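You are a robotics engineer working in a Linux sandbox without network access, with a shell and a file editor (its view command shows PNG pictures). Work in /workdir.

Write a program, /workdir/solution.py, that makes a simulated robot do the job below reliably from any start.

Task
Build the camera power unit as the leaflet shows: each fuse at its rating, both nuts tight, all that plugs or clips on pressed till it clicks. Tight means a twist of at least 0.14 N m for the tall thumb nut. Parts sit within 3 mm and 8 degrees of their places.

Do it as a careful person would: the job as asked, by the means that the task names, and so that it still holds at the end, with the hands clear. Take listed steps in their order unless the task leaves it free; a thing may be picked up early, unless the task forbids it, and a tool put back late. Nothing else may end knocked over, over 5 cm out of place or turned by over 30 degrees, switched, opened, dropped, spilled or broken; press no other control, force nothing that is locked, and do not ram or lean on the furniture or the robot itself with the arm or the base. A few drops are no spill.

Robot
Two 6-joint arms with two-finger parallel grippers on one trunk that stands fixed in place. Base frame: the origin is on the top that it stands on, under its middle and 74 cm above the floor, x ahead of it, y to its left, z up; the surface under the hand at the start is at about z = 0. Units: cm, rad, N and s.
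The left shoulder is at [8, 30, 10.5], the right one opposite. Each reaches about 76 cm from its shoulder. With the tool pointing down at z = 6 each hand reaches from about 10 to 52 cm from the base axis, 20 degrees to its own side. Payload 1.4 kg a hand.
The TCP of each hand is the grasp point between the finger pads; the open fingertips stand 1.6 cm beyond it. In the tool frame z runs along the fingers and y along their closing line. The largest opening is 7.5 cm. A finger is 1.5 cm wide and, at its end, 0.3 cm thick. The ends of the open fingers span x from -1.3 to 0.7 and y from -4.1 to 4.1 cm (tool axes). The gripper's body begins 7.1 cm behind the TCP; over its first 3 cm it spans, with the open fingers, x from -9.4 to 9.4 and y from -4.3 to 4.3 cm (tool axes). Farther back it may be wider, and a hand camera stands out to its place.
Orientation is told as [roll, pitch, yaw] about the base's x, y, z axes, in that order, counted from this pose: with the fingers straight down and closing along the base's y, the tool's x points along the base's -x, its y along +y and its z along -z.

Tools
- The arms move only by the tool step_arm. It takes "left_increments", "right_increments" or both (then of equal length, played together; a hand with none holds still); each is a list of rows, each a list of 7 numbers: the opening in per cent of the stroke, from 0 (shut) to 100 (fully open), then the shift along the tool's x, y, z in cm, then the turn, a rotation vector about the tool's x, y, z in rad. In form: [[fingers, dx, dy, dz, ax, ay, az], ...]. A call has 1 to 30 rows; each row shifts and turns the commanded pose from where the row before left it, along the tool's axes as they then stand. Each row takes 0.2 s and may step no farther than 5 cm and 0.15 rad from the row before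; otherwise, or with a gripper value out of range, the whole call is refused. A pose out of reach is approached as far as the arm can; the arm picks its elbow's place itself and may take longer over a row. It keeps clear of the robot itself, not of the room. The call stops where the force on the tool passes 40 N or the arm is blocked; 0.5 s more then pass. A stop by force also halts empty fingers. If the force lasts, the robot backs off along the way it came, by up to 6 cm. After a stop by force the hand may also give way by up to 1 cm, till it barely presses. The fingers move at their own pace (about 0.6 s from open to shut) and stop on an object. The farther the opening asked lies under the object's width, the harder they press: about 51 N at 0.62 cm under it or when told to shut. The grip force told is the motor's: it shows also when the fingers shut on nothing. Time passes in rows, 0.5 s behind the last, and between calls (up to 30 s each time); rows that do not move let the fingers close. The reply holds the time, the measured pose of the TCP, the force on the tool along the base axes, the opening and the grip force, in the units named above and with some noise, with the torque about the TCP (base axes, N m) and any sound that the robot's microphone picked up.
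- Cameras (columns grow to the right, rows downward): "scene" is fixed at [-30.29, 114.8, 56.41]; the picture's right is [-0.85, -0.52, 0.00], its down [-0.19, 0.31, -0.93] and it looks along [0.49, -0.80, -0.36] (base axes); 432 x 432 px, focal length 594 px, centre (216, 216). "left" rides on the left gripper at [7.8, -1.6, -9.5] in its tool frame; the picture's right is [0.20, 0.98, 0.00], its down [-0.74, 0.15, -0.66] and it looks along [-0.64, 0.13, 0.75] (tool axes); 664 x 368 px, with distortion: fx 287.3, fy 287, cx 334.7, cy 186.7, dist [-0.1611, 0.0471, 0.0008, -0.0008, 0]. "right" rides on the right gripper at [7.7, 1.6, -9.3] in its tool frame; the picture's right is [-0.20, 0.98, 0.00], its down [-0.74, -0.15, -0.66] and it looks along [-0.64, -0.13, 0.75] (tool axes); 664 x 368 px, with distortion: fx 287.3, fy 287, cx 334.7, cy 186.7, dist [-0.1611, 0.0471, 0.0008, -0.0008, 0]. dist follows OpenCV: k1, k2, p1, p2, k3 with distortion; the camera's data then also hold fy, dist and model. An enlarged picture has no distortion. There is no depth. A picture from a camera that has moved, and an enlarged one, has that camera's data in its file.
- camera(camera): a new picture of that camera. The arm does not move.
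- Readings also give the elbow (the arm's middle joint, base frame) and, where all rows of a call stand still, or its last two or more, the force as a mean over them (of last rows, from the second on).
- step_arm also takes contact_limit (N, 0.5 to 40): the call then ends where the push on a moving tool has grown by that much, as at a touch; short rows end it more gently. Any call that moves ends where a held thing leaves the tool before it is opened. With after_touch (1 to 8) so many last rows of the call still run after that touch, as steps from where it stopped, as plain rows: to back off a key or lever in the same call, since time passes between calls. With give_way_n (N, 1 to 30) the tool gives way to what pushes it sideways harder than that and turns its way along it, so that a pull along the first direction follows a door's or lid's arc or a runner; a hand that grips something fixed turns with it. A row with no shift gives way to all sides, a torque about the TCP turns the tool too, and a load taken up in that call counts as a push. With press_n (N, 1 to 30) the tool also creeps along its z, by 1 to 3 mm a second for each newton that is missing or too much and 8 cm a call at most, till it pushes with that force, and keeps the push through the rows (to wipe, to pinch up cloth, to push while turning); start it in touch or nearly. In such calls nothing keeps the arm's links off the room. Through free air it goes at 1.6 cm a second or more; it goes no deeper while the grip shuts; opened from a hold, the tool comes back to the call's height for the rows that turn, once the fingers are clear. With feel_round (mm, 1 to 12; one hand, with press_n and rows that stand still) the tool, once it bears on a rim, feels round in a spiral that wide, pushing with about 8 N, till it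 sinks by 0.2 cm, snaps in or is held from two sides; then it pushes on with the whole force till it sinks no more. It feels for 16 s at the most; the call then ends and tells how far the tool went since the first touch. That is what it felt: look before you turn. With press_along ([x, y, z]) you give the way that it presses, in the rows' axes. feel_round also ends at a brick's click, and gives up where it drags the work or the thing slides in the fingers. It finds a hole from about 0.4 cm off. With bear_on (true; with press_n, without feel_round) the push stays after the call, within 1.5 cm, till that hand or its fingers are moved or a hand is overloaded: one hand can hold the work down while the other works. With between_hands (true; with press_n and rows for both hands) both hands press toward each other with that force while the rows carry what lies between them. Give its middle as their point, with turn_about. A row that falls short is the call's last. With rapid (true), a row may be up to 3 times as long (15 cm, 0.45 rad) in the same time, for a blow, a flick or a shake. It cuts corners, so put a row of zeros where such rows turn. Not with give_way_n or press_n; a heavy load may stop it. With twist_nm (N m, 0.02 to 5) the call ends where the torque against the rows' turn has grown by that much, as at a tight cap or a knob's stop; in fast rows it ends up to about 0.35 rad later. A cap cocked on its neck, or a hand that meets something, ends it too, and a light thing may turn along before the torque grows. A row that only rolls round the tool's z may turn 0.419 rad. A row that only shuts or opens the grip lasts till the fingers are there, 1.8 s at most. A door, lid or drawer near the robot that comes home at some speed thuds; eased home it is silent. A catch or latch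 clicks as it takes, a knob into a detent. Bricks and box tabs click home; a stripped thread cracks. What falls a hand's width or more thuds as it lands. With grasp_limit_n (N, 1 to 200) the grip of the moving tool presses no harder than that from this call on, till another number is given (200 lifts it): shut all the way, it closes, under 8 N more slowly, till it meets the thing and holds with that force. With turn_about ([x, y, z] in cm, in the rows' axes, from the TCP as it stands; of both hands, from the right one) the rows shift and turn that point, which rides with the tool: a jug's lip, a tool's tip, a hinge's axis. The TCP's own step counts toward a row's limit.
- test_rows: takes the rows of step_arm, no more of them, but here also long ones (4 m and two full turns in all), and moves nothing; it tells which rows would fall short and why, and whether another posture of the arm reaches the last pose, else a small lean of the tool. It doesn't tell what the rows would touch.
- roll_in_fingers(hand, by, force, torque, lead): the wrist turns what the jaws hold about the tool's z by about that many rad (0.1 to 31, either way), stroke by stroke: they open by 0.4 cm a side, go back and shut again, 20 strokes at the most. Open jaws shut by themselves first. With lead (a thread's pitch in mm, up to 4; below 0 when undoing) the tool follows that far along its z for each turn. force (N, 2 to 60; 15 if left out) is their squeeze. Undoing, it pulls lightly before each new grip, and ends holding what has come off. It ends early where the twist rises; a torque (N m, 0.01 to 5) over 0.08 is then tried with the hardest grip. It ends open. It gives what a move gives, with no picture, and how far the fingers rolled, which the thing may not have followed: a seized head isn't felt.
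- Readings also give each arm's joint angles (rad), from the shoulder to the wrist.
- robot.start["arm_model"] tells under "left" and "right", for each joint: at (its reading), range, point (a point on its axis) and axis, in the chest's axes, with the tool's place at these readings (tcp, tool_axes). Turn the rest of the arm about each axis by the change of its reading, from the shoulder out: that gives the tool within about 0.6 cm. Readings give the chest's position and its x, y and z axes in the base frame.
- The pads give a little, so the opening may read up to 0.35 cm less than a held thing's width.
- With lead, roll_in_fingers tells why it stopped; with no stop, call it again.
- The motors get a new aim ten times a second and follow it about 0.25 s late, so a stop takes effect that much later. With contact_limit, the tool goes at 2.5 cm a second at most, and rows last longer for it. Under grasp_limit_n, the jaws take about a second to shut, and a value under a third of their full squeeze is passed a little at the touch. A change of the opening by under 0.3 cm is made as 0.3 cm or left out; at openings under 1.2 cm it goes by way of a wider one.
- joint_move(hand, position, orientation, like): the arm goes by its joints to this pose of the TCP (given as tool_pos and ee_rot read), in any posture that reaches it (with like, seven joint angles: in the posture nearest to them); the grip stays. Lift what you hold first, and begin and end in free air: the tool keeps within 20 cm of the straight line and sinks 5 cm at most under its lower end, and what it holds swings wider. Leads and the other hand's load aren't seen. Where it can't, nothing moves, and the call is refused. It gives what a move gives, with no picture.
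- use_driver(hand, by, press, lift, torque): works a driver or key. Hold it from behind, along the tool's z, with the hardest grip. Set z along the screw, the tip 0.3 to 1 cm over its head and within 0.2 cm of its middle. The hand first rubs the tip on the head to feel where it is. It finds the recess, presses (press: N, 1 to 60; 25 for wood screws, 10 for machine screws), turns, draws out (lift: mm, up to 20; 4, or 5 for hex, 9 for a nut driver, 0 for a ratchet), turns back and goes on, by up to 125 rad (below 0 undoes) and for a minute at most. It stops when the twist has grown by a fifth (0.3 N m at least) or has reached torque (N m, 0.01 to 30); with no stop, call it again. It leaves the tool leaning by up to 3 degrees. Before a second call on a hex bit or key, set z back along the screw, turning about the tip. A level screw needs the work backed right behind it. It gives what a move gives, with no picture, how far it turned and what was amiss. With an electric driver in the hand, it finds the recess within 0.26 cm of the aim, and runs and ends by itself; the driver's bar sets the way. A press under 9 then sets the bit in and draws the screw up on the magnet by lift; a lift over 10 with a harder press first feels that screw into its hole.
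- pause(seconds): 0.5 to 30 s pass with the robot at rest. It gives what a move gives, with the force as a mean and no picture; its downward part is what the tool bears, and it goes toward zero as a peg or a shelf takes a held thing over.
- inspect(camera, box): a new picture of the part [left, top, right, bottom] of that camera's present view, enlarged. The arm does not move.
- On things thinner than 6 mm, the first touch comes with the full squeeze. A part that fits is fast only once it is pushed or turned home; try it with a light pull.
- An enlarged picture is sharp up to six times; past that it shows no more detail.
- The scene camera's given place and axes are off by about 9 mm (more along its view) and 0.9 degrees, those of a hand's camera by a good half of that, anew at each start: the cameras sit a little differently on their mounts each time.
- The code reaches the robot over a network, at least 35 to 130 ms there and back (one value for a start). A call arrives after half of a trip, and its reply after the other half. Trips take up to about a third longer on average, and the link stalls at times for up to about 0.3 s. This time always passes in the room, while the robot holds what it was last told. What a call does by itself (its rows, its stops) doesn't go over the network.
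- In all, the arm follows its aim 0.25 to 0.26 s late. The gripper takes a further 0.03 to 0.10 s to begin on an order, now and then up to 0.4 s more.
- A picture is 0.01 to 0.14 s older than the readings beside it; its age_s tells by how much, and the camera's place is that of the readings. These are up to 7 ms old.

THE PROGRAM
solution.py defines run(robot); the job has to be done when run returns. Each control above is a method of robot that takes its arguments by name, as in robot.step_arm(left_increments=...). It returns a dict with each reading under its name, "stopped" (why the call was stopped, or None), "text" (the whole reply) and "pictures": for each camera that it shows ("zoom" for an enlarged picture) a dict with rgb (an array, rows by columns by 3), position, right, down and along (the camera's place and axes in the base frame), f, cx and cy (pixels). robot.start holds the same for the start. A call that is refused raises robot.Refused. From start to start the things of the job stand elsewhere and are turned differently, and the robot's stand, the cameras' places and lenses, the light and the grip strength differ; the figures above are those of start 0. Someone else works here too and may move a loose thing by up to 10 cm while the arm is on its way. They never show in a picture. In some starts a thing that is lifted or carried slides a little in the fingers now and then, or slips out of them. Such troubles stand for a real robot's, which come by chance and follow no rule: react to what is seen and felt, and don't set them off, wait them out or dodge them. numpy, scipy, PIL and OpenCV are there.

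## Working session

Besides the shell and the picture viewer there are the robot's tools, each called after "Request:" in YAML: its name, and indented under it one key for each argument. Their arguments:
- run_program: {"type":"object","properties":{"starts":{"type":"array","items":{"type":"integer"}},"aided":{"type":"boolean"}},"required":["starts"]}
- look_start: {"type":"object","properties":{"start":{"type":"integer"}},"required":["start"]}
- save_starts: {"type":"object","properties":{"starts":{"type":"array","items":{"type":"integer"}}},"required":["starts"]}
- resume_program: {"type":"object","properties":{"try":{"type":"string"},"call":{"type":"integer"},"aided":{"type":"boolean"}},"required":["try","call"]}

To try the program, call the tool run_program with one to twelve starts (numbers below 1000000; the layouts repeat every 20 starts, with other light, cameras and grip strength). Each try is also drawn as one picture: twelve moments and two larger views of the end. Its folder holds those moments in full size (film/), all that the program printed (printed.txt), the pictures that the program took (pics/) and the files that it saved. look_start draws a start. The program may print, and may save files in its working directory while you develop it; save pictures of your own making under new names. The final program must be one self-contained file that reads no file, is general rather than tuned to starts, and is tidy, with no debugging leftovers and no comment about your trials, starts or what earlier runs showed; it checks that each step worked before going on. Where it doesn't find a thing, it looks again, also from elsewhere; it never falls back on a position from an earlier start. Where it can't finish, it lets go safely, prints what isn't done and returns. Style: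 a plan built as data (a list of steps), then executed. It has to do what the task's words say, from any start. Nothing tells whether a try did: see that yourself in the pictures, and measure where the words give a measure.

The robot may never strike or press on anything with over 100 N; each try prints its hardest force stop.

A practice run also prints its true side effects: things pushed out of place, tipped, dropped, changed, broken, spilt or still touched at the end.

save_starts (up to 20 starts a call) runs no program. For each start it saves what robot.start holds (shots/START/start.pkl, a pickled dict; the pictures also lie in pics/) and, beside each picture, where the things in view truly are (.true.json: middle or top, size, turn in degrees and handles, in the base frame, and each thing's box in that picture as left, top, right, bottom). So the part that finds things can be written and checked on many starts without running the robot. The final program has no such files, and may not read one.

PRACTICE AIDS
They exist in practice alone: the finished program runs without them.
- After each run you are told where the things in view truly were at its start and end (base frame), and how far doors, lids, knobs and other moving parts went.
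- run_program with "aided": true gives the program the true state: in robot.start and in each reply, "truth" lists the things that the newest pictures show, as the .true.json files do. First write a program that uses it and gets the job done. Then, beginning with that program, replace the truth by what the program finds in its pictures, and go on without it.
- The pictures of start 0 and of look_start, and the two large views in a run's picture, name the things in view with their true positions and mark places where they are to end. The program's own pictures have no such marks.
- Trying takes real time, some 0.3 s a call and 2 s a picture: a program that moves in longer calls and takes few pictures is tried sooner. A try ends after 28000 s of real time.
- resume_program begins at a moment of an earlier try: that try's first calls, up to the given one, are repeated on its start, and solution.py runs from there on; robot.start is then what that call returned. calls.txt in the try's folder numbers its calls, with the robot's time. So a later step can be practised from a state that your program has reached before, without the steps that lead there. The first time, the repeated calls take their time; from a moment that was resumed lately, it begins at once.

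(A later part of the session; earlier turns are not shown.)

```bash
cd /workdir; cat src/k_job.py src/j_hands.py
```

```text
# ======================================================================== the job

Step = collections.namedtuple("Step", "part seat")


def make_plan(ratings):
    """The steps of the leaflet in their order: which part goes to which seat in the chassis."""
    return [Step("supply module", (4.6, 5.7, FLOOR_TOP)),
            *(Step("thumb nut", (x, y, FLOOR_TOP + 0.2)) for x, y in STUDS),
            Step("relay", (-5.5, -3.8, 2.9)),
            Step("buzzer", (-1.4, -3.8, 2.9)),
            Step("tamper contact", (5.0, -4.0, 2.4)),
            *(Step(f"{amps} A fuse", (FUSE_X, y, 3.3)) for amps, y in zip(ratings, ROW_Y)),
            Step("fuse guard", (FUSE_X, 5.1, PCB_TOP)),
            *(Step("terminal block", (TERMINAL_X, y, 3.0)) for y in ROW_Y),
            Step("battery", (0.0, -9.4, FLOOR_TOP)),
            Step("battery clip", (0.0, -9.4, 6.68))]


def run(robot):
    worker, plan = Worker(robot), None
    try:
        worker.get_bearings()
        worker.take_stock()
        plan = make_plan(worker.read_ratings())
        while plan:
            worker.bring(worker.scene.loose(plan[0].part), shift(plan[0].seat))
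            print(f"{plan.pop(0).part}: in place")
    except Trouble as trouble:
        print(f"Stopped: {trouble}. Not done:", ", ".join(step.part for step in plan) if plan else "all of the job")
    worker.withdraw()
# ======================================================================== handling the parts

TRIES, THREAD_LENGTH, PITCH, TIGHT = 30, 0.55, 0.088, 0.25
PUSHES = ((9, 0), (16, 0), (22, 0), (26, 0), (30, 0), (30, 0.05), (34, 0), (34, 0.04))  # N, and rad of rocking


class Worker(Lookout):
    def bring(self, part, seat):
        """Take a part, by as many holds as it needs, and fasten it in its seat."""
        for _ in range(TRIES):
            holds = []
            try:
                self.locate(part)
                if self.stands_in(part, seat):
                    return self.fasten(part, seat)
                holds = plan_holds(self.arms, part, seat) if part.misses % 4 < 3 else []
                if not holds:
                    part.misses += 1
                    self.shove(part)
                    continue
                self.take(holds[0])
                if holds[0].sunk is None:
                    self.hand_over(*holds)
                    holds = holds[1:]
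                self.put(holds[0], len(holds) == 1)
            except Trouble as trouble:
                print(f"{part.name}: {trouble}")
                self.recover()
                part.sure, part.misses = False, part.misses + 1
                part.shunned += 0.3 * holds[0].similar if holds else 0
        raise Trouble(f"the {part.name} could not be brought to its place")

    def stands_in(self, part, seat):
        """Whether a part is in its seat, if not yet all the way down."""
        height = part.at[2, 3] - seat[2, 3]
        most = min(part.kind.entry + 0.05, 1.0) if part.kind.fastening and not part.pressed else 0.25
        return part.seated or height < most and self.scene.same(part.kind, part.at, shift(height * Z) @ seat, 0.4, 0.15)

    def fasten(self, part, seat):
        if part.kind.fastening == "click" and not part.seated:
            self.press_home(part, seat)
        elif part.kind.fastening == "thread":
            self.screw_down(part, seat)
        part.at, part.seated = seat, True

    def recover(self):
        """Lift the hands clear and empty them."""
        for arm in self.arms:
            if not (arm.load and self.still_held(arm)) and arm.opening == 0 and arm.gap > 0.2:
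                arm.open_to(arm.gap + 0.8)
            self.lift_clear(arm)
        for arm in self.arms:
            for _ in range(4):
                if arm.load and self.still_held(arm):
                    with contextlib.suppress(Trouble):
                        self.set_down(arm)
                    self.lift_clear(arm)

    def withdraw(self):
        """Leave the work, with empty hands."""
        for arm in self.arms:
            with contextlib.suppress(Trouble):
                self.recover()
                self.make_room(arm)

    @staticmethod
    def lift_clear(arm, gap=None):
        """Lift a hand till it is clear of everything, also with the fingers at another gap."""
        for _ in range(3):
            if not all(arm.free(arm.posture(arm.tool)[None], 0.0, 5, 0.3, some)[0] for some in (None, gap)):
                arm.rise(1.5)

    def shove(self, part):
        """Move a part that lies too cramped to be gripped."""
        arm, tool, way = plan_shove(self.arms, part)
        self.hover(arm, shift(Z * np.ptp(apply(part.at, part.body.corners)[:, 2])) @ tool, 0)
        view, found = self.sight(arm, part, part.at, 0.15, 0.03)
        part.sure = False
        if found.support < 0.16:
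            raise Trouble("it does not lie where it was seen")
        tool = shift((apply(self.scene.settled(part, found.at, view.eye), part.body.middle) - part.middle) * (1, 1, 0)) @ tool
        arm.glide(tool)
        part.at = shift(way * (1 - 0.3 / norm(way))) @ part.at
        arm.follow([arm.aim_for(shift(share * way) @ tool) for share in (0.25, 0.5, 0.75, 1)], 0.3, contact_limit=15)
        note("shoved", step_between(shift(way) @ tool, arm.tool), arm.reply[arm.side + "_ft_force"])
        arm.slide(shift(-0.2 * unit(way) + 0.2 * Z) @ arm.tool, shift(HOVER * Z) @ arm.tool)

    # ---- seeing

    def sight(self, arm, part, at, along, about):
        """Fit a part that is expected at a pose in a new enlarged view."""
        view = arm.look(apply(at, part.body.middle), part.body.radius + 2 * np.max(along) + 0.2)
        view.own = [own for own in view.own if own[0] is not part.body]
        around, spread = GROUND + self.scene.solids(part), spread_of(at, along, about, part.body.middle)
        found = max((fit([view], part.body, at, spread * share, around) for share in (1, 1, 0.25)), key=lambda f: f.support)
        note("sight", part.name, round(found.support, 2), found.count, apply(found.at, part.body.middle) - apply(at, part.body.middle),
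             rotvec(found.at[:3, :3] @ at[:3, :3].T))
        keep(view, part, found.at, "sight")
        return view, found

    @staticmethod
    def still_held(arm):
        """Whether the load is still between the fingers; if not, it counts as lost."""
        hold = arm.load
        if arm.gap < 0.45 * hold.width:
            hold.part.last_seen, arm.load = arm.tool[:3, 3] * (1, 1, 0), None
        return arm.load is not None

    def check_hold(self, arm, along, about):
        """See how the load sits in the fingers; gives the view."""
        hold, part = arm.load, arm.load.part
        if not self.still_held(arm):
            raise Trouble("it slipped out of the fingers")
        view = arm.look(apply(arm.tool @ hold.at, part.body.middle), part.body.radius + 0.8)
        at, around = arm.tool @ hold.at, GROUND + self.scene.solids()

        def fitted(along, about):
            spread = spread_of(at, (along, 0.05, min(along, 0.02 + along ** 2)), (0.02, about, 0.02), apply(inv(hold.at), 0.8 * Z),
                               arm.tool[:3, :3] @ turn_onto(Z, -TO_CAMERA))
            return fit([view], part.body, at, spread, around)

        found = max((fitted(along * share, about * share) for share in (1, 1, 0.5)), key=lambda f: f.support)
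        if found.support < max(0.8 * hold.support, 0.25):
            wide = max((fitted(0.3, 0.2) for _ in range(6)), key=lambda f: f.support)
            found = wide if wide.support > 1.15 * found.support else found
        seen = inv(arm.tool) @ found.at
        note("in hand", part.name, round(found.support, 2), found.count, apply(seen, part.body.middle) - apply(hold.at, part.body.middle),
             rotvec(seen[:3, :3] @ hold.at[:3, :3].T), "gap", arm.gap)
        keep(view, part, found.at, "hand")
        if found.support > 0.2:
            hold.at, hold.support = seen, found.support
        return view

    # ---- taking

    def hover(self, arm, tool, gap):
        """Bring an empty hand over a pose, and see where it truly is."""
        self.make_room(arm)
        self.lift_clear(arm, gap)
        arm.open_to(gap)
        arm.travel_to(shift(HOVER * way_out(tool)) @ tool)
        arm.anchor(arm.look())

    def take(self, hold):
        arm, part, grip = hold.arm, hold.part, inv(hold.at)
        roomy = self.scene.relief(part).clear(apply(hold.start @ grip, hand_points(open_gap(hold.width, True))), HAND_LEVELS)
        self.hover(arm, hold.start @ grip, open_gap(hold.width, roomy))
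        view, found = self.sight(arm, part, hold.start, 0.15, (0.03, 0.03, 0.06))
        part.sure = False
        if found.support < 0.16:
            raise Trouble("it does not lie where it was seen")
        part.at = self.scene.settled(part, found.at, view.eye, False)
        tool = part.at @ grip
        arm.glide(tool, way_out(tool), stop=-0.1)
        note("at part", step_between(tool, arm.tool), arm.reply[arm.side + "_ft_force"])
        self.grip(hold, part.at)
        upright, part.at = part.at[2, 2] > 0.95, None
        if upright:
            arm.slide(shift((part.kind.entry + 0.5) * Z) @ arm.tool, pace=0.7)
        arm.rise(HOVER - 1.0 * upright)
        self.check_hold(arm, 0.15, 0.1)

    @staticmethod
    def grip(hold, at):
        """Shut the fingers on a part that is at this pose."""
        arm, planned = hold.arm, inv(hold.at)[:3, 3]
        hold.at = inv(arm.tool) @ at
        arm.open_to(0, grasp_limit_n=hold.part.kind.squeeze)
        note("gripped", arm.gap, hold.width, arm.reply[arm.side + "_gripper_force"])
        if abs(arm.gap - hold.width + 0.1) > 0.4 or arm.gap < 0.45 * hold.width:
            arm.open_to(max(open_gap(hold.width, True), arm.gap + 0.6))
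            arm.slide(arm.tool @ shift(-HOVER * Z))
            raise Trouble("the grip missed it")
        hold.at, arm.load = shift(-apply(hold.at, planned)[1] * Y) @ hold.at, hold

    def hand_over(self, give, take):
        giver, taker, part = give.arm, take.arm, give.part
        giver.travel_to(give.goal @ inv(give.at))
        self.check_hold(giver, 0.06, 0.04)
        taker.open_to(open_gap(take.width, True))
        taker.travel_to(giver.tool @ give.at @ inv(take.at) @ shift(-4 * Z), room=0.5)
        view, found = self.sight(taker, part, giver.tool @ give.at, 0.3, 0.03)
        if found.support < 0.2:
            raise Trouble("the other hand did not see it")
        tool = found.at @ inv(take.at)
        taker.slide(tool @ shift(-2.5 * Z))
        taker.glide(tool, -tool[:3, 2], 0.9)
        self.grip(take, found.at)
        giver.load = None
        giver.open_to(open_gap(give.width, True))
        giver.slide(giver.tool @ shift(-5 * Z))
        self.check_hold(taker, 0.15, 0.05)
        self.make_room(taker)

    # ---- putting

    def put(self, hold, for_good=False):
        """Bring the load to the goal of its hold and let it go there."""
        arm, part, kind, clicks = hold.arm, hold.part, hold.part.kind, self.scene.clicks
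        self.make_room(arm)
        arm.travel_to(shift(max(HOVER, hold.sunk * kind.entry + 1) * Z) @ hold.goal @ inv(hold.at))
        arm.anchor(arm.look())
        if not hold.sunk:
            self.check_hold(arm, 0.06, 0.04)
            arm.glide(hold.goal @ inv(hold.at), Z, 0.8, -0.1)
        else:
            self.insert(arm, kind.fastening if for_good else None)
        self.let_go(arm)
        part.seated, part.pressed = for_good and kind.fastening == "click" and self.scene.clicks > clicks, False
        view, found = self.sight(arm, part, part.at, 0.15, 0.05)
        if found.support > 0.2:
            part.at = found.at if for_good else self.scene.settled(part, found.at, view.eye)
        part.sure = part.seated or found.support > 0.2 and not (for_good and kind.fastening is None) and np.allclose(hold.falls, EYE)
        note("left at", step_between(hold.goal, found.at), "seated", part.seated)

    def set_down(self, arm):
        """Put the load down on a free spot, in whichever way it can lie steadily."""
        hold, part = arm.load, arm.load.part
        places = np.array([at for spot in spots(self.arms, part, arm.tool[:3, 3]) for at in lying_poses(part, spot, YAWS)]
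                          + self.scene.vacant_holders(part) + [hold.start] * int(hold.start[2, 3] < 8))
        costs = strain(arm, places @ inv(hold.at), np.full(len(places), hold.width), self.scene.relief(), False, HOVER)
        best = np.argmin(costs + RANDOM.uniform(0, 0.3, len(costs))) if np.isfinite(costs).any() else -1
        hold.goal, hold.falls = places[best], EYE
        hold.sunk = any(self.scene.same(part.kind, hold.goal, at, 0.4, 0.3) for at in part.kind.holders)
        self.put(hold)

    @staticmethod
    def let_go(arm):
        hold = arm.load
        hold.part.at, arm.load = hold.falls @ arm.tool @ hold.at, None
        arm.open_to(open_gap(hold.width, False))
        depth = apply(hold.part.at, hold.part.body.corners)[:, 2].max() - apply(arm.tool, FINGERTIP)[2]
        arm.rise(np.clip(depth + 1, HOVER, 4.5))

    def take_bearing(self, arm):
        """See the load and the bench round its goal in one picture."""
        view = self.check_hold(arm, 0.04, 0.02)
        spread = spread_of(EYE, 0.06, 0.004, arm.load.goal[:3, 3])
        found = fit([view], BENCH, EYE, spread, [(TABLE, EYE), *self.scene.solids(), *arm.carried()])
        if found.support > 0.2:
            arm.drift = inv(found.at) @ arm.drift
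        return found

    def line_up(self, arm, height, aside):
        """Let the load down to this height over its goal, by what the camera shows of both."""
        hold = arm.load
        for start, stop in ((1.2, 1.2), (0.9, 0.6), (0.3, 0.0)):
            arm.glide(shift(aside + height * Z) @ hold.goal @ inv(hold.at), Z, start, stop)
            if stop:
                found = self.take_bearing(arm)
                note("line up", round(found.support, 2), found.count, apply(found.at, hold.goal[:3, 3]) - hold.goal[:3, 3])
        note("lined up", step_between(hold.goal, arm.tool @ hold.at) - np.r_[height * Z, 0, 0, 0])

    @staticmethod
    def height(arm):
        """How far the load is over its goal."""
        hold = arm.load
        return (arm.tool @ hold.at)[2, 3] - hold.goal[2, 3]

    def bear(self, arm, level, force=0.0, stir=0.0):
        """Aim the load at a level over its goal, with more force or after circling about; gives the height that it comes to."""
        hold = arm.load
        goal = shift(max(level, -0.25) * Z) @ hold.goal
        circle = [shift(stir * math.cos(a), stir * math.sin(a), 0) @ goal @ spin(Z * 0.05 * stir * math.sin(2 * a))
                  for a in np.arange(10 * (stir > 0)) * math.pi / 3]
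        arm.follow([arm.aim_for(at @ inv(hold.at), force) for at in circle + [goal]], 1.5 if force or stir else 0.3)
        note("  bear", round(level, 2), round(force), stir, "->", step_between(hold.goal, arm.tool @ hold.at), arm.reply[arm.side + "_ft_force"])
        if not self.still_held(arm):
            raise Trouble("it slipped out of the fingers")
        return self.height(arm)

    def sink(self, arm, rest):
        """Let the load down under a light push, if it will go to the height where it should rest."""
        height, stirs = self.height(arm), [0.3, 0.55]
        while True:
            before, height = height, self.bear(arm, max(height - 0.85, rest - 0.4))
            while height > max(before - 0.4, rest + 0.25) and stirs:
                height = self.bear(arm, min(height, before) - 0.5, stir=stirs.pop(0))
            if height > before - 0.4 or height < rest + 0.2:
                return

    def has_entered(self, arm, rest):
        """Whether the load stands in its socket, at about this height.

        A picture tells poorly how far off a thing is, so the test is whether the line of sight through the load's foot
        meets the socket. A load that bears on the rim instead shows by that how it sits in the hand.
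        """
        hold, entry = arm.load, arm.load.part.kind.entry
        self.take_bearing(arm)
        at = arm.tool @ hold.at
        sight, off = unit(arm.camera[:3, 3] - at[:3, 3]), at[:3, 3] - hold.goal[:3, 3]
        misses = off - np.linspace(-0.1, min(rest + 0.25, entry - 0.1), 14)[:, None] * Z
        along = np.clip(misses @ sight, -0.35, 0.35)
        miss = np.linalg.norm(misses - along[:, None] * sight, axis=1).min()
        note("  stands at", step_between(hold.goal, at), "miss", round(miss, 2), "sight", sight, "rest", rest)
        if miss < (0.11 if entry - rest < 0.4 else 0.25) and self.scene.same(hold.part.kind, at, hold.goal, 9, 0.15):
            return True
        if abs(off[2] - entry) < 0.35:
            hold.at = inv(arm.tool) @ shift(np.clip(0.7 * (entry - off[2]) / max(sight[2], 0.3), -0.3, 0.3) * sight) @ at
        return False

    def push(self, arm, tool, foot):
        """Press straight down along the upright through a tool pose, ever harder and rocking about a foot, until there is a click."""
        clicks, unloaded, most, point = self.scene.clicks, arm.drift, arm.strength(), apply(tool, arm.point)
        for force, rock in dict.fromkeys((min(force, most), rock) for force, rock in PUSHES):
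            before = arm.tool
            level = shift(Z * (apply(before, arm.point) - point)[2])
            tilts = [spin(rock * (X * math.cos(a) + Y * math.sin(a))) for a in np.arange(12 * (rock > 0)) * math.pi / 5]
            aims = [arm.aim_for(level @ shift(foot) @ tilt @ shift(-foot) @ tool, force) for tilt in tilts + [EYE]]
            if not arm.follow(aims + aims[-1:], 1.5):
                arm.drift = unloaded
                return
            if self.scene.clicks == clicks:
                arm.anchor_under_load(before)
            off = apply(arm.tool, arm.point) - point
            note("  pushed", round(force), rock, off, rotvec(arm.tool[:3, :3] @ tool[:3, :3].T), arm.reply[arm.side + "_ft_force"])
            if self.scene.clicks > clicks or norm(off[:2]) > 0.45 or off[2] < -0.5:
                break
        arm.drift = unloaded
        arm.follow([arm.aim_for(shift(Z * (self.scene.clicks == clicks) * max(off[2], 0)) @ tool, 1.0)] * 2, 1.5)

    def insert(self, arm, fastening):
        """Put the load into its socket, and push it in as hard as the arm can with this hold."""
        hold, kind, clicks, pushes = arm.load, arm.load.part.kind, self.scene.clicks, 0
        rest = {"click": kind.rest, "thread": THREAD_LENGTH, None: 0.0}[fastening]
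        for attempt in range(6):
            self.line_up(arm, kind.entry + 0.15, RANDOM.normal(0, 0.02 * attempt, 3) * (1, 1, 0))
            self.sink(arm, rest)
            entered = self.has_entered(arm, rest)
            if entered and fastening == "click":
                self.push(arm, hold.goal @ inv(hold.at), hold.goal[:3, 3])
                pushes += 1
                if self.scene.clicks > clicks:
                    return
                entered = self.has_entered(arm, rest) and (pushes > 1 or arm.strength() < 28)
            if entered:
                self.bear(arm, self.height(arm), 1.0)
                return
            arm.follow([arm.aim_for(shift((kind.entry + 0.8) * Z) @ hold.goal @ inv(hold.at))], 0.5)
            if fastening == "click" and self.height(arm) < kind.entry - 0.1:
                self.bear(arm, self.height(arm), 1.0)
                return
        raise Trouble("it does not go in")

    def screw_down(self, part, seat):
        """Turn a nut that stands on its stud, stroke by stroke, till it is tight."""
        arm, tools = plan_stroke(self.arms, part, seat)
        height, gap = np.clip(part.at[2, 3] - seat[2, 3], 0, THREAD_LENGTH), NUT_WIDTH + 1.6
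        note("stroke", arm.side, len(tools), "lean", round(math.acos(-tools[0, 2, 2]), 2), "height", height)
        self.hover(arm, shift(height * Z) @ tools[0], gap)
        arm.slide(shift((height + 0.9) * Z) @ tools[0])
        part.sure = False
        for stroke in range(int(100 / STROKE_STEP / len(tools))):
            if stroke % 4 == 0:
                height += 0.5 * (self.nut_height(arm, part, seat, height) - height)
            way = shift(height * Z) @ tools
            for _ in range(2):
                if arm.slide(way[0], pace=0.7) and norm(apply(arm.tool, FINGERTIP) - apply(way[0], FINGERTIP)) < 0.25:
                    break
            arm.open_to(0, grasp_limit_n=30)
            if abs(arm.gap - NUT_WIDTH) > 0.4:
                raise Trouble("the grip missed it")
            turned = arm.follow([arm.aim_for(tool, 1.0) for tool in way[1:-3]], twist_nm=0.15)
            step, twists = np.einsum("kij,ij->k", way[:-3, :3, :3], arm.tool[:3, :3]).argmax(), [0, 0]
            note("  stroke", stroke, turned, step, step_between(way[step], arm.tool)[:3], arm.twist, round(height, 2))
            if (not turned or arm.twist > 0.7 * TIGHT) and arm.gap > NUT_WIDTH - 0.4:
                arm.open_to(0, grasp_limit_n=200)
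                for k, step in enumerate((step + 2, step + 3)):
                    arm.follow([arm.aim_for(way[step])] * 3, 0.3)
                    twists[k] = arm.twist
                note("  twist", twists)
            arm.open_to(gap)
            if np.mean(twists) > TIGHT:
                height = self.nut_height(arm, part, seat, height)
                arm.rise(HOVER)
                if height > 0.3:
                    raise Trouble("it binds before it is down")
                return
            arm.slide(*way[step::-1], pace=4)
            height = max(height - PITCH * step * STROKE_STEP / (2 * math.pi), 0)
        raise Trouble("it does not get tight")

    def nut_height(self, arm, part, seat, expected):
        arm.anchor(arm.look())
        found = self.sight(arm, part, shift(expected * Z) @ seat, 0.15, 0.03)[1]
        if found.support < 0.16 or norm((found.at - seat)[:2, 3]) > 0.5:
            raise Trouble("it is not on its stud")
        part.at = shift(np.clip(found.at[2, 3] - seat[2, 3], 0, THREAD_LENGTH) * Z) @ seat
        return part.at[2, 3] - seat[2, 3]

    def press_home(self, part, seat):
        """Press on a part from above, with shut fingers, until it clicks."""
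        top = seat[:3, 3] + Z * (part.body.high[2] + (part.at - seat)[2, 3])
        turns = np.array([yaw @ rot(Y * lean) @ TOOL_DOWN for yaw in YAWS for lean in (-0.3, 0, 0.3)])
        tools = poses(turns, top - turns @ FINGERTIP)
        costs = {arm: strain(arm, shift(0.6 * Z) @ tools, np.zeros(len(tools)), self.scene.relief(), False, HOVER) for arm in self.arms}
        costs = {arm: cost + 30 / np.array([arm.strength(tool) for tool in tools]) for arm, cost in costs.items()}
        arm = min(costs, key=lambda arm: costs[arm].min())
        if np.isinf(costs[arm].min()):
            raise Trouble("there is no room to press on it")
        tool, clicks = tools[costs[arm].argmin()], self.scene.clicks
        self.hover(arm, tool, 0)
        arm.glide(tool, Z, 1.2, 0.3)
        arm.follow([arm.aim_for(shift(-0.35 * Z) @ tool)], 0.3)
        part.pressed, part.sure = True, False
        self.push(arm, shift(Z * (seat - part.at)[2, 3]) @ tool, seat[:3, 3])
        arm.rise(HOVER)
        view, found = self.sight(arm, part, seat, 0.15, 0.05)
        note("pressed home", self.scene.clicks > clicks, step_between(seat, found.at))
        if self.scene.clicks == clicks and (found.support < 0.25 or not self.scene.same(part.kind, found.at, seat, 0.1, 0.04)):
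            raise Trouble("it does not click")
```

```bash
cd /workdir; cat src/e_arm.py src/f_move.py
```

```text
# ======================================================================== the arms

SHOULDER, UPPER_ARM, FOREARM, FOREARM_BEND, WRIST, HAND, HAND_OFFSET = 2.0, 26.4, 25.224, 0.2402, 7.4, 16.62, 4.4
STROKE = 7.5


class Trouble(Exception):
    """A step did not go as it should."""


def forward(q):
    """Tool poses for joint angles, from the middle of the shoulder; also a point and the axis of each joint."""
    swing, lift, bend, nod, wag, roll = np.moveaxis(q, -1, 0)[..., None]
    out, side = np.cos(swing) * X + np.sin(swing) * Y, np.cos(swing) * Y - np.sin(swing) * X

    def link(pitch):
        return out * np.sin(pitch) + Z * np.cos(pitch)

    elbow = SHOULDER * out + UPPER_ARM * link(lift)
    wrist = elbow + FOREARM * link(lift + bend - FOREARM_BEND)
    ahead, back = link(lift + bend + nod), link(lift + bend + nod + math.pi / 2)
    hub = wrist + WRIST * ahead
    z, across = ahead * np.cos(wag) + side * np.sin(wag), side * np.cos(wag) - ahead * np.sin(wag)
    x, y = back * np.cos(roll) + across * np.sin(roll), across * np.cos(roll) - back * np.sin(roll)
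    tools = poses(np.stack([x, y, z], -1), hub + HAND * z + HAND_OFFSET * x)
    points = np.stack([0 * out, SHOULDER * out, elbow, wrist, hub, hub], -2)
    return tools, points, np.stack([0 * out + Z, side, side, side, -back, z], -2)


def backward(tools):
    """Joint angles for tool poses; an arm that is too short for one is stretched out straight."""
    x, z = tools[..., :3, 0], tools[..., :3, 2]
    hub = tools[..., :3, 3] - HAND * z - HAND_OFFSET * x
    swing = np.arctan2(hub[..., 1:2], hub[..., :1])
    out, side = np.cos(swing) * X + np.sin(swing) * Y, np.cos(swing) * Y - np.sin(swing) * X

    def dot(a, b):
        return (a * b).sum(-1, keepdims=True)

    wag, pitch = np.arcsin(np.clip(dot(z, side), -1, 1)), np.arctan2(dot(z, out), z[..., 2:]) % (2 * math.pi)
    ahead, back = out * np.sin(pitch) + Z * np.cos(pitch), out * np.cos(pitch) - Z * np.sin(pitch)
    u, v = dot(hub - WRIST * ahead, out) - SHOULDER, (hub - WRIST * ahead)[..., 2:]
    cosine = (u * u + v * v - UPPER_ARM ** 2 - FOREARM ** 2) / (2 * UPPER_ARM * FOREARM)
    knee = np.arccos(np.clip(cosine, -1, 1))
    lift = np.arctan2(u, v) - np.arctan2(FOREARM * np.sin(knee), UPPER_ARM + FOREARM * np.cos(knee))
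    bend = knee + FOREARM_BEND
    roll = np.arctan2(dot(x, side * np.cos(wag) - ahead * np.sin(wag)), dot(x, back))
    return np.concatenate([swing, lift, bend, pitch - lift - bend, wag, roll], -1)


def camera_pose(picture):
    u, _, v = np.linalg.svd(np.c_[picture["right"], picture["down"], picture["along"]])
    return pose(u @ v, picture["position"])


class Linkage:
    """Where an arm's camera and fingers truly are for its readings, learnt from sightings of the bench."""

    # foot (6), zeros of the joints (6), their sag (6), camera mount (6)
    DOUBT = np.r_[5, 5, 0.4, 0.012, 0.012, 0.1, 0.001, [0.05] * 5, 0.001, [0.02] * 5, [0.6] * 3, [0.015] * 3]
    PLAY = np.diag(np.r_[[0.09] * 3, [0.003] * 3] ** 2)

    def __init__(self, foot, mount):
        self.foot, self.given_mount = foot, mount
        self.errors, self.spread = np.zeros(24), np.diag(self.DOUBT ** 2)
        self.sightings, self.seen_mount = [], None

    def wrist_to_camera(self, errors):
        return nudged(self.given_mount, errors[18:])

    @property
    def mount(self):
        """The camera's pose with respect to the fingers."""
        return self.wrist_to_camera(self.errors) if self.seen_mount is None else self.seen_mount

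    @staticmethod
    def misreading(q, errors):
        tools, points, axes = forward(q)
        lever = np.cross(axes, tools[..., None, :3, 3] - points)[..., 2] / -30
        return errors[6:12] + errors[12:18] * lever

    def shape(self, q, errors=None):
        """The true poses of the camera and the places of the joints."""
        errors = self.errors if errors is None else errors
        tools, points, _ = forward(q + self.misreading(q, errors))
        foot = nudged(self.foot, errors[:6])
        return foot @ tools @ self.wrist_to_camera(errors), apply(foot, points)

    def tools(self, q):
        return self.shape(q)[0] @ inv(self.mount)

    def joints(self, tools):
        true = backward(inv(nudged(self.foot, self.errors[:6])) @ tools @ (self.mount @ inv(self.wrist_to_camera(self.errors))))
        return true - self.misreading(true - self.errors[6:12], self.errors)

    def camera_spread(self, q):
        """How unsure the camera's pose is, as a step along the bench's axes."""
        undo = inv(self.shape(q)[0])
        slope = np.array([small_steps(self.shape(q, e)[0] @ undo) for e in self.errors + 1e-4 * np.eye(24)]).T / 1e-4
        to_bench = adjoint(inv(undo))
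        return slope @ self.spread @ slope.T + to_bench @ self.PLAY @ to_bench.T

    def misfits(self, errors):
        q, undo, weight = map(np.array, zip(*self.sightings))
        return (weight @ small_steps(self.shape(q, errors)[0] @ undo)[..., None])[..., 0]

    def learn(self, q, camera, spread):
        weight = np.linalg.cholesky(np.linalg.inv(spread + adjoint(camera) @ self.PLAY @ adjoint(camera).T)).T
        self.sightings.append((q, inv(camera), weight))
        for attempt in range(4):
            misfit = self.misfits(self.errors)
            slope = np.array([self.misfits(e) - misfit for e in self.errors + 1e-5 * np.eye(24)]) / 1e-5
            trust = 1 / np.sqrt(1 + (misfit ** 2).sum(1, keepdims=True) / 30) if attempt > 1 else 1
            slope, misfit = (slope * trust).reshape(24, -1), (misfit * trust).ravel()
            self.spread = np.linalg.inv(slope @ slope.T + np.diag(self.DOUBT ** -2.0))
            self.errors = self.errors - self.spread @ (slope @ misfit + self.errors / self.DOUBT ** 2)
STIFFNESS = np.array([80, 80, 80, 10, 10, 10]) * 100.0  # of the joints, in N cm per rad
MOST_LAG = 11.5  # cm that the tool may trail its aim before the arm counts as blocked
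UPPER_LINK, FORE_LINK, WRIST_LINK = (Body([prism(WHITE, rect(w, w), -3.5, length + 3.5)])
                                     for w, length in ((8, UPPER_ARM), (8, FOREARM), (8, WRIST)))


class Arm:
    """One arm with its hand and camera. Poses are true ones, in the frame of the bench."""

    def __init__(self, robot, scene, side):
        self.robot, self.scene, self.side, self.other = robot, scene, side, None
        start = robot.start
        model = start["arm_model"][side]
        self.foot = shift(np.array(start["chest position"]) + np.array(model["point"][0]) * (1, 1, 0))
        ranges = np.array(model["range"])[[0, 1, 3, 4, 5, 6]] - np.array([0, 0, 0, 0, math.pi / 2, 0])[:, None]
        ranges[0], ranges[2, 0] = (-2.3, 2.3), FOREARM_BEND + 0.2
        self.low, self.high = ranges.T
        self.opening, self.load, self.drift, self.gain = 100.0, None, EYE, 1.0
        self.take(start)
        self.aim, self.lead = forward(self.q)[0], np.zeros(6)
        self.lens = {key: start["pictures"][side][key] for key in ("f", "fy", "cx", "cy", "dist")}
        mount = inv(self.foot @ self.aim) @ camera_pose(start["pictures"][side])
        self.linkage = Linkage(shift(-31, -3, 0) @ self.foot, mount)
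        slopes = np.stack(np.meshgrid(np.arange(-60, 60), np.arange(-30, 30), [40]), -1).reshape(-1, 3) / 40
        past_hand = np.isinf(hand(STROKE, False).cast(mount[:3, 3], unit(slopes) @ mount[:3, :3].T)[0])
        past_hand &= (np.abs(slopes[:, 0]) < 1.28) & (np.abs(slopes[:, 1]) < 0.68)
        self.window = cv2.erode(np.uint8(past_hand).reshape(60, 120), np.ones((7, 7))) > 0
        pixels = start["pictures"][side]["rgb"].reshape(-1, 3) + 1.0
        self.white = np.median(unit(pixels[pixels.min(1) > np.percentile(pixels.min(1), 80)]), 0)

    # ---- state

    def take(self, reply):
        read = pose(tool_turn(*reply[self.side + "_ee_rot"]), reply[self.side + "_tool_pos"])
        self.q, self.gap = backward(inv(self.foot) @ read), reply[self.side + "_finger_gap"]
        self.reply = self.scene.listen(reply)
        if said(reply).strip(" |"):
            note("    said", self.side, said(reply)[:500])
        return reply

    @property
    def tool(self):
        return self.drift @ self.linkage.tools(self.q)

    @property
    def camera(self):
        return self.drift @ self.linkage.shape(self.q)[0]

    @property
    def point(self):
        """The point that matters, in the tool's frame: the foot of the load, or else the fingertips."""
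        return self.load.at[:3, 3] if self.load else FINGERTIP

    @property
    def twist(self):
        """The torque against a clockwise turn about the vertical."""
        return self.reply[self.side + "_ft_torque"][2]

    def hand_solid(self, with_camera=True):
        return hand(round(max(self.gap, 0), 1), with_camera), self.tool

    def solids(self):
        joints = self.linkage.shape(self.q)[1]
        links = [(link, pose(turn_onto(Z, unit(b - a)), a))
                 for link, a, b in zip((UPPER_LINK, FORE_LINK, WRIST_LINK), joints[1:], joints[2:])]
        return [self.hand_solid(), *links, *self.carried()]

    def carried(self):
        return [(self.load.part.body, self.tool @ self.load.at)] if self.load else []

    # ---- where it can be

    def reaches(self, q, margin=0.06):
        return ((q > self.low + margin) & (q < self.high - margin)).all(-1)

    def posture(self, tool, margin=0.03):
        """Joint angles for a tool pose; where a joint's range ends, the tool leans about its point instead."""
        q = self.linkage.joints(tool)
        for _ in range(0 if self.reaches(q, margin) else 4):
            near = self.linkage.tools(np.clip(q, self.low + margin, self.high - margin))
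            q = self.linkage.joints(shift(apply(tool, self.point) - apply(near, self.point)) @ near)
        return np.clip(q, self.low + margin, self.high - margin)

    def link_points(self, joints):
        share = np.linspace(0.2, 1, 5)[:, None]
        return np.concatenate([joints[:, None, 2] * (1 - share) + joints[:, None, 3] * share, joints[:, None, 4]], 1)

    def clear_of_itself(self, cameras, joints):
        """Whether the hand keeps away from the shoulder and the upper arm."""
        hull = carried(cameras @ inv(self.linkage.mount), HAND_HULL) - joints[:, None, 1]
        way = unit(joints[:, None, 2] - joints[:, None, 1])
        along = np.clip((hull * way).sum(2, keepdims=True), 0, UPPER_ARM)
        return np.linalg.norm(hull - along * way, axis=2).min(1, initial=99) > 7

    def free(self, q, room=2.0, ease=7, headroom=1.0, gap=None):
        """For many joint angles: whether the arm and its load are clear of everything, by margins up to the level ease."""
        ok, relief = self.reaches(q, 0.02), self.scene.relief()
        cameras, joints = self.linkage.shape(q[ok])
        points, levels = hand_points(self.gap if gap is None else gap), np.maximum(HAND_LEVELS + 2, 6)
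        if self.load:
            points = np.vstack([points, apply(self.load.at, self.load.part.kind.points)])
            levels = np.r_[levels, np.full(len(points) - len(levels), 6)]
        points, links = carried(cameras @ inv(self.linkage.mount), points), self.link_points(joints)
        points[..., 2] -= np.broadcast_to(headroom, len(q))[ok, None]
        ease = np.broadcast_to(ease, len(q))[ok]
        clear = relief.clear(points, np.minimum(levels, ease[:, None]))
        points[..., 2] += np.broadcast_to(headroom, len(q))[ok, None]
        clear &= (self.clear_of_itself(cameras, joints) | (ease < 3)) & relief.clear(links, -1) & (points[..., 2].min(1) > self.scene.unknown * (ease > 6))
        ok[ok] = self.apart(clear, points, links, room, np.minimum(ease / 6, 1))
        return ok

    def apart(self, clear, points, links, room, share):
        """Of the postures that are clear, those that also keep away from the other arm."""
        for body, at in self.other.solids():
            for some, margin in ((points[:, ::3], room), (links, room + 4)):
                if clear.any():
                    gap = body.clearance(apply(inv(at), some[clear].reshape(-1, 3)), margin)
                    clear[clear] = gap.reshape(clear.sum(), -1).min(1) >= margin - room * (1 - share[clear])
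        return clear

    def stride(self, a, b):
        """Roughly how far the hand goes from one posture to another."""
        return np.linalg.norm((b - a) * (36, 34, 34, 26, 20, 13), axis=-1)

    def route(self, goal, room):
        """Postures that lead to the goal on straight, free lines; the margins shrink toward both ends."""
        def free(q):
            near = np.minimum(self.stride(q, start), self.stride(q, goal)) / squeeze
            return self.free(q, room, np.digitize(near, (0.5, 1.2, 2, 3, 4.5, 7, 10)), np.clip(near / 4 - 0.5, 0, 2 / squeeze))

        def open_way(a, b):
            q = np.linspace(a, b, int(self.stride(a, b) / 1.2) + 3)
            return free(q[np.minimum(self.stride(q, start), self.stride(q, goal)) > 0.5 * squeeze - 0.5]).all()

        start, squeeze = np.clip(self.q, self.low + 0.03, self.high - 0.03), 1.1
        if open_way(start, goal):
            return [goal]
        for width, scatter, squeeze in ((0.2, 0, 1.1), (0.3, 0.06, 1.1), (0.4, 0.15, 1.1), (0.5, 0.3, 1.1), (0.6, 0.5, 1.1),
                                        (0.2, 0.03, 2), (0.4, 0.15, 2), (0.6, 0.5, 2), (0.3, 0.1, 4), (0.6, 0.5, 4)):
            lift = RANDOM.uniform(0, 1.5 * width, (40, 1, 1)) * (0, -1, 0, 0, 0, 0)
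            share = RANDOM.uniform(0, 0.5, (40, 2, 1)) ** 2 * np.array([[2], [-2]]) + [[0], [1]]
            vias = start + (goal - start) * share + lift + RANDOM.normal(0, scatter, (40, 1, 6))
            vias = np.clip(vias, self.low + 0.05, self.high - 0.05)
            vias = vias[free(vias.reshape(-1, 6)).reshape(-1, 2).all(1)]
            for a, b in sorted(vias, key=lambda v: self.stride(start, v[0]) + self.stride(*v) + self.stride(v[1], goal)):
                if open_way(start, a) and open_way(b, goal) and open_way(a, b):
                    return [a, b, goal]
        raise Trouble(f"no free way for the {self.side} arm")

    # ---- moving

    def follow(self, aims, pace=4.9, **options):
        """Lead the motors' aim along straight lines through these poses, pace cm a row. True if nothing stopped it."""
        chain = [self.aim]
        for aim in aims:
            step = step_between(chain[-1], aim)
            chain += list(between(chain[-1], aim, int(max(norm(step[:3]) / pace, norm(step[3:]) / min(0.08 + pace / 50, 0.148))) + 1))
        rows = [[self.opening, *map(float, step_between(a, b))] for a, b in zip(chain, chain[1:])]
        for first in range(0, len(rows), 30):
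            try:
                reply = self.take(self.robot.step_arm(**{self.side + "_increments": rows[first:first + 30]}, **options))
            except self.robot.Refused as refusal:
                self.aim = chain[first]
                raise Trouble(f"a move was refused: {refusal}") from refusal
            if reply["stopped"] or "out of reach" in reply["text"]:
                self.aim = forward(self.q)[0]
                return False
        self.aim = chain[-1]
        return True

    def travel(self, goal, room=2.0):
        """Go through free air to these joint angles."""
        postures, here = [], backward(self.aim)
        for via in self.route(goal, room):
            fine = forward(np.linspace(here, via, 12))[0]
            most = np.abs(small_steps(np.linalg.inv(fine[:-1]) @ fine[1:])).max(0) * 11
            count = int(max(norm(most[:3]) / 4.2, norm(most[3:]) / 0.135, np.abs(via - here).max() / 0.15)) + 1
            shares = np.r_[np.arange(1, count), count - np.array([0.4, 0.1, 0])] / count
            postures += list(here + (via - here) * shares[:, None])
            here = via
        self.drift = EYE
        if not self.follow(forward(np.array(postures))[0]):
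            raise Trouble(f"the {self.side} arm was stopped on its way: {self.reply['stopped']}")
        self.aim = nudged(self.aim, 0.2 * step_between(self.aim, forward(self.q)[0]))
        self.lead = backward(self.aim) - self.q
        self.lead -= np.clip(0.7 * self.lead, -0.005, 0.005)

    def travel_to(self, tool, room=2.0):
        goal = self.posture(tool)
        miss = step_between(tool, self.linkage.tools(goal))
        if norm(miss[:3]) > 1.5 or norm(miss[3:]) > 0.2:
            raise Trouble(f"the {self.side} arm does not reach there")
        self.travel(goal, room)

    def give(self, q):
        """How far each joint gives for a newton with which the tool's point presses down."""
        read, points, axes = forward(q)
        return np.cross(axes, apply(read, self.point) - points) @ -Z / STIFFNESS

    def strength(self, tool=None):
        """The most force with which the tool's point can press down."""
        q = self.q if tool is None else self.linkage.joints(tool)
        give = self.give(q)
        room = np.clip(np.where(give > 0, self.high - q, q - self.low), 0.02, 0.36)
        lag = norm((forward(q + 1e-3 * give)[0] - forward(q)[0])[:3, 3]) * 1e3
        return min(float((room / (np.abs(give) + 1e-9)).min()), MOST_LAG / lag)

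    def aim_for(self, tool, force=0.0):
        """The motors' aim that holds the tool at a pose while its point presses down with a force."""
        q = self.posture(inv(self.drift) @ tool)
        return forward(np.clip(q + self.lead + force * self.give(q), self.low + 0.004, self.high - 0.004))[0]

    def slide(self, *targets, pace=1.5):
        """Move the tool straight through free air, and learn by how much it trails its aim."""
        moved = self.follow([self.aim_for(target) for target in targets], pace)
        self.lead += np.clip(0.6 * (backward(self.aim) - self.q - self.lead), -0.012, 0.012)
        return moved

    def glide(self, target, way=Z, start=1.2, stop=0.0):
        """Come to a target from one side in small steps, so that the joints' friction stays the same and is made up for."""
        for left in np.linspace(start, stop, round((start - stop) / 0.3) + 1):
            self.slide(shift(left * way) @ target, pace=1.5 if left == start else 0.4)

    def rise(self, by):
        self.slide(shift(by * way_out(self.tool)) @ self.tool)

    def open_to(self, gap, **options):
        self.opening = float(np.clip(gap / STROKE * 100, 0, 100))
        return self.follow([self.aim], **options)

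    # ---- looking

    def vantages(self, targets, near, far, count=3000):
        """Free postures that look down on some of the targets; their cameras and which targets each one sees."""
        rise, bearing = np.arcsin(RANDOM.uniform(0.55, 1, count)), RANDOM.uniform(0, 2 * math.pi, count)
        toward = -np.c_[np.cos(rise) * np.cos(bearing), np.cos(rise) * np.sin(bearing), np.sin(rise)]
        ray = unit(np.c_[RANDOM.uniform(-0.45, 0.45, count), RANDOM.uniform(-0.45, -0.15, count), np.ones(count)])

        def frames(z, hint):
            x = unit(np.cross(hint, z))
            return np.stack([x, np.cross(z, x), z], -1)

        turns = frames(toward, RANDOM.normal(size=(count, 3))) @ frames(ray, Y).transpose(0, 2, 1)
        aimed = targets[RANDOM.integers(len(targets), size=count)]
        cameras = poses(turns, aimed - toward * RANDOM.uniform(near, far, (count, 1)))
        q = self.linkage.joints(cameras @ inv(self.linkage.mount))
        keep = self.reaches(q, 0.1)
        keep[keep] = self.free(q[keep], 3.0)
        return q[keep], cameras[keep], self.sees(cameras[keep], targets)

    def sees(self, cameras, targets):
        local = carried(np.linalg.inv(cameras), targets)
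        cells = np.clip(local[..., :2] / np.maximum(local[..., 2:], 1e-3) * 40 + (60, 30), 0, (119, 59)).astype(int)
        seen = self.window[cells[..., 1], cells[..., 0]] & (local[..., 2] < 34)
        camera, target = np.nonzero(seen)
        seen[seen] = self.scene.relief().in_sight(cameras[camera, :3, 3], targets[target] + 0.3 * Z)
        return seen

    def look(self, target=None, radius=None):
        """The whole picture, or an enlarged one of a ball round the target."""
        if target is None:
            picture = self.scene.listen(self.robot.camera(camera=self.side))["pictures"][self.side]
        else:
            lens = self.lens
            matrix = np.array([[lens["f"], 0, lens["cx"]], [0, lens["fy"], lens["cy"]], [0, 0, 1]])
            local = apply(inv(self.camera), target)
            ball = local + radius * np.vstack([np.eye(3), -np.eye(3)])
            pixels = cv2.projectPoints(ball, np.zeros(3), np.zeros(3), matrix, np.array(lens["dist"], float))[0][:, 0]
            half = np.array([332, 184]) * np.clip(np.ptp(pixels, axis=0).max() / 368, 1 / 6, 1)
            middle = np.clip(pixels.mean(0), half, (664, 368) - half)
            box = [int(x) for x in np.r_[middle - half, middle + half]]
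            picture = self.scene.listen(self.robot.inspect(camera=self.side, box=box))["pictures"]["zoom"]
        self.q = backward(inv(self.foot) @ camera_pose(picture) @ inv(self.linkage.given_mount))
        view = View(picture, self.camera, self.gain * self.white.mean() / self.white)
        view.arm, view.q, view.own = self, self.q, [self.hand_solid(False), *self.other.solids()]
        self.expose(view)
        return view

    def expose(self, view):
        """Bring a view to the brightness of the models, and learn the camera's colour cast from what is grey."""
        pixels = RANDOM.uniform(0, view.size - 1, (500, 2))
        pixels = pixels[view.holds(pixels)]
        _, normal, colour, which = cast([(BENCH, EYE), (TABLE, EYE), (SCENERY, EYE), *self.scene.solids(), *view.own, *self.carried()],
                                        view.eye, view.rays(pixels))
        seen, known = view.colours(pixels) + 1, (which >= 0) & (which < 2) & (normal[:, 2] > 0.9)
        grey = known & (np.ptp(colour, axis=1) < 6) & (colour[:, 0] > 150) & (seen.max(1) < 250)
        if grey.sum() > 40 and view.f < 1.05 * self.lens["f"]:
            tint = np.clip(np.median(seen[grey] / seen[grey].mean(1, keepdims=True), 0) ** 0.5, 0.96, 1.04)
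            self.white, view.rgb = self.white * tint, view.rgb / np.float32(tint)
        if known.sum() > 20:
            gain = np.float32(np.percentile(colour[known].sum(1) / seen[known].sum(1), 40))
            self.gain, view.rgb = self.gain * math.sqrt(gain), view.rgb * gain

    def anchor(self, view):
        """Find the bench in a view, and so where its camera truly stands. True if it was found."""
        spread, around = self.linkage.camera_spread(view.q) * 4, [(TABLE, EYE), *self.scene.solids(), *self.carried()]
        tries = [fit([view], BENCH, EYE, spread * share, around, 500) for share in (1, 0.3)]
        found = max(tries, key=lambda f: f.support)
        note("anchor", self.side, round(found.support, 2), found.count, step_between(view.at, inv(found.at) @ view.at))
        if found.support < 0.27 or found.count < 80:
            return False
        view.moved(inv(found.at))
        self.linkage.learn(view.q, view.at, found.spread)
        self.drift = view.at @ inv(self.linkage.shape(view.q)[0])
        return True

    def anchor_under_load(self, expected):
        """The joints give more than they read while the tool presses: see where it is, starting from an expected pose."""
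        self.drift = expected @ inv(self.linkage.tools(self.q))
        view, spread = self.look(), spread_of(EYE, (0.3, 0.3, 0.45), 0.025, apply(expected, self.point))
        around = [(TABLE, EYE), *self.scene.solids(), *self.carried()]
        found = max((fit([view], BENCH, EYE, spread * share, around) for share in (1, 0.1)), key=lambda f: f.support)
        if found.support > 0.25:
            self.drift = inv(found.at) @ self.drift

    def find_fingers(self):
        """See where the camera sits with respect to the fingers. True if they were found."""
        view = self.look(apply(self.tool, -0.5 * Z), 3.2)
        body, mount = Body(finger_pieces(self.gap, FINGER[:3])), self.linkage.mount
        view.at, view.own = mount, []
        spread = spread_of(EYE, 0.15, 0.015) + adjoint(mount) @ self.linkage.spread[18:, 18:] @ adjoint(mount).T
        found = max((fit([view], body, EYE, spread) for _ in range(4)), key=lambda f: f.support)
        note("fingers", self.side, round(found.support, 2), step_between(EYE, found.at))
        if found.support > 0.3:
            self.linkage.seen_mount = inv(found.at) @ mount
        return found.support > 0.3
```

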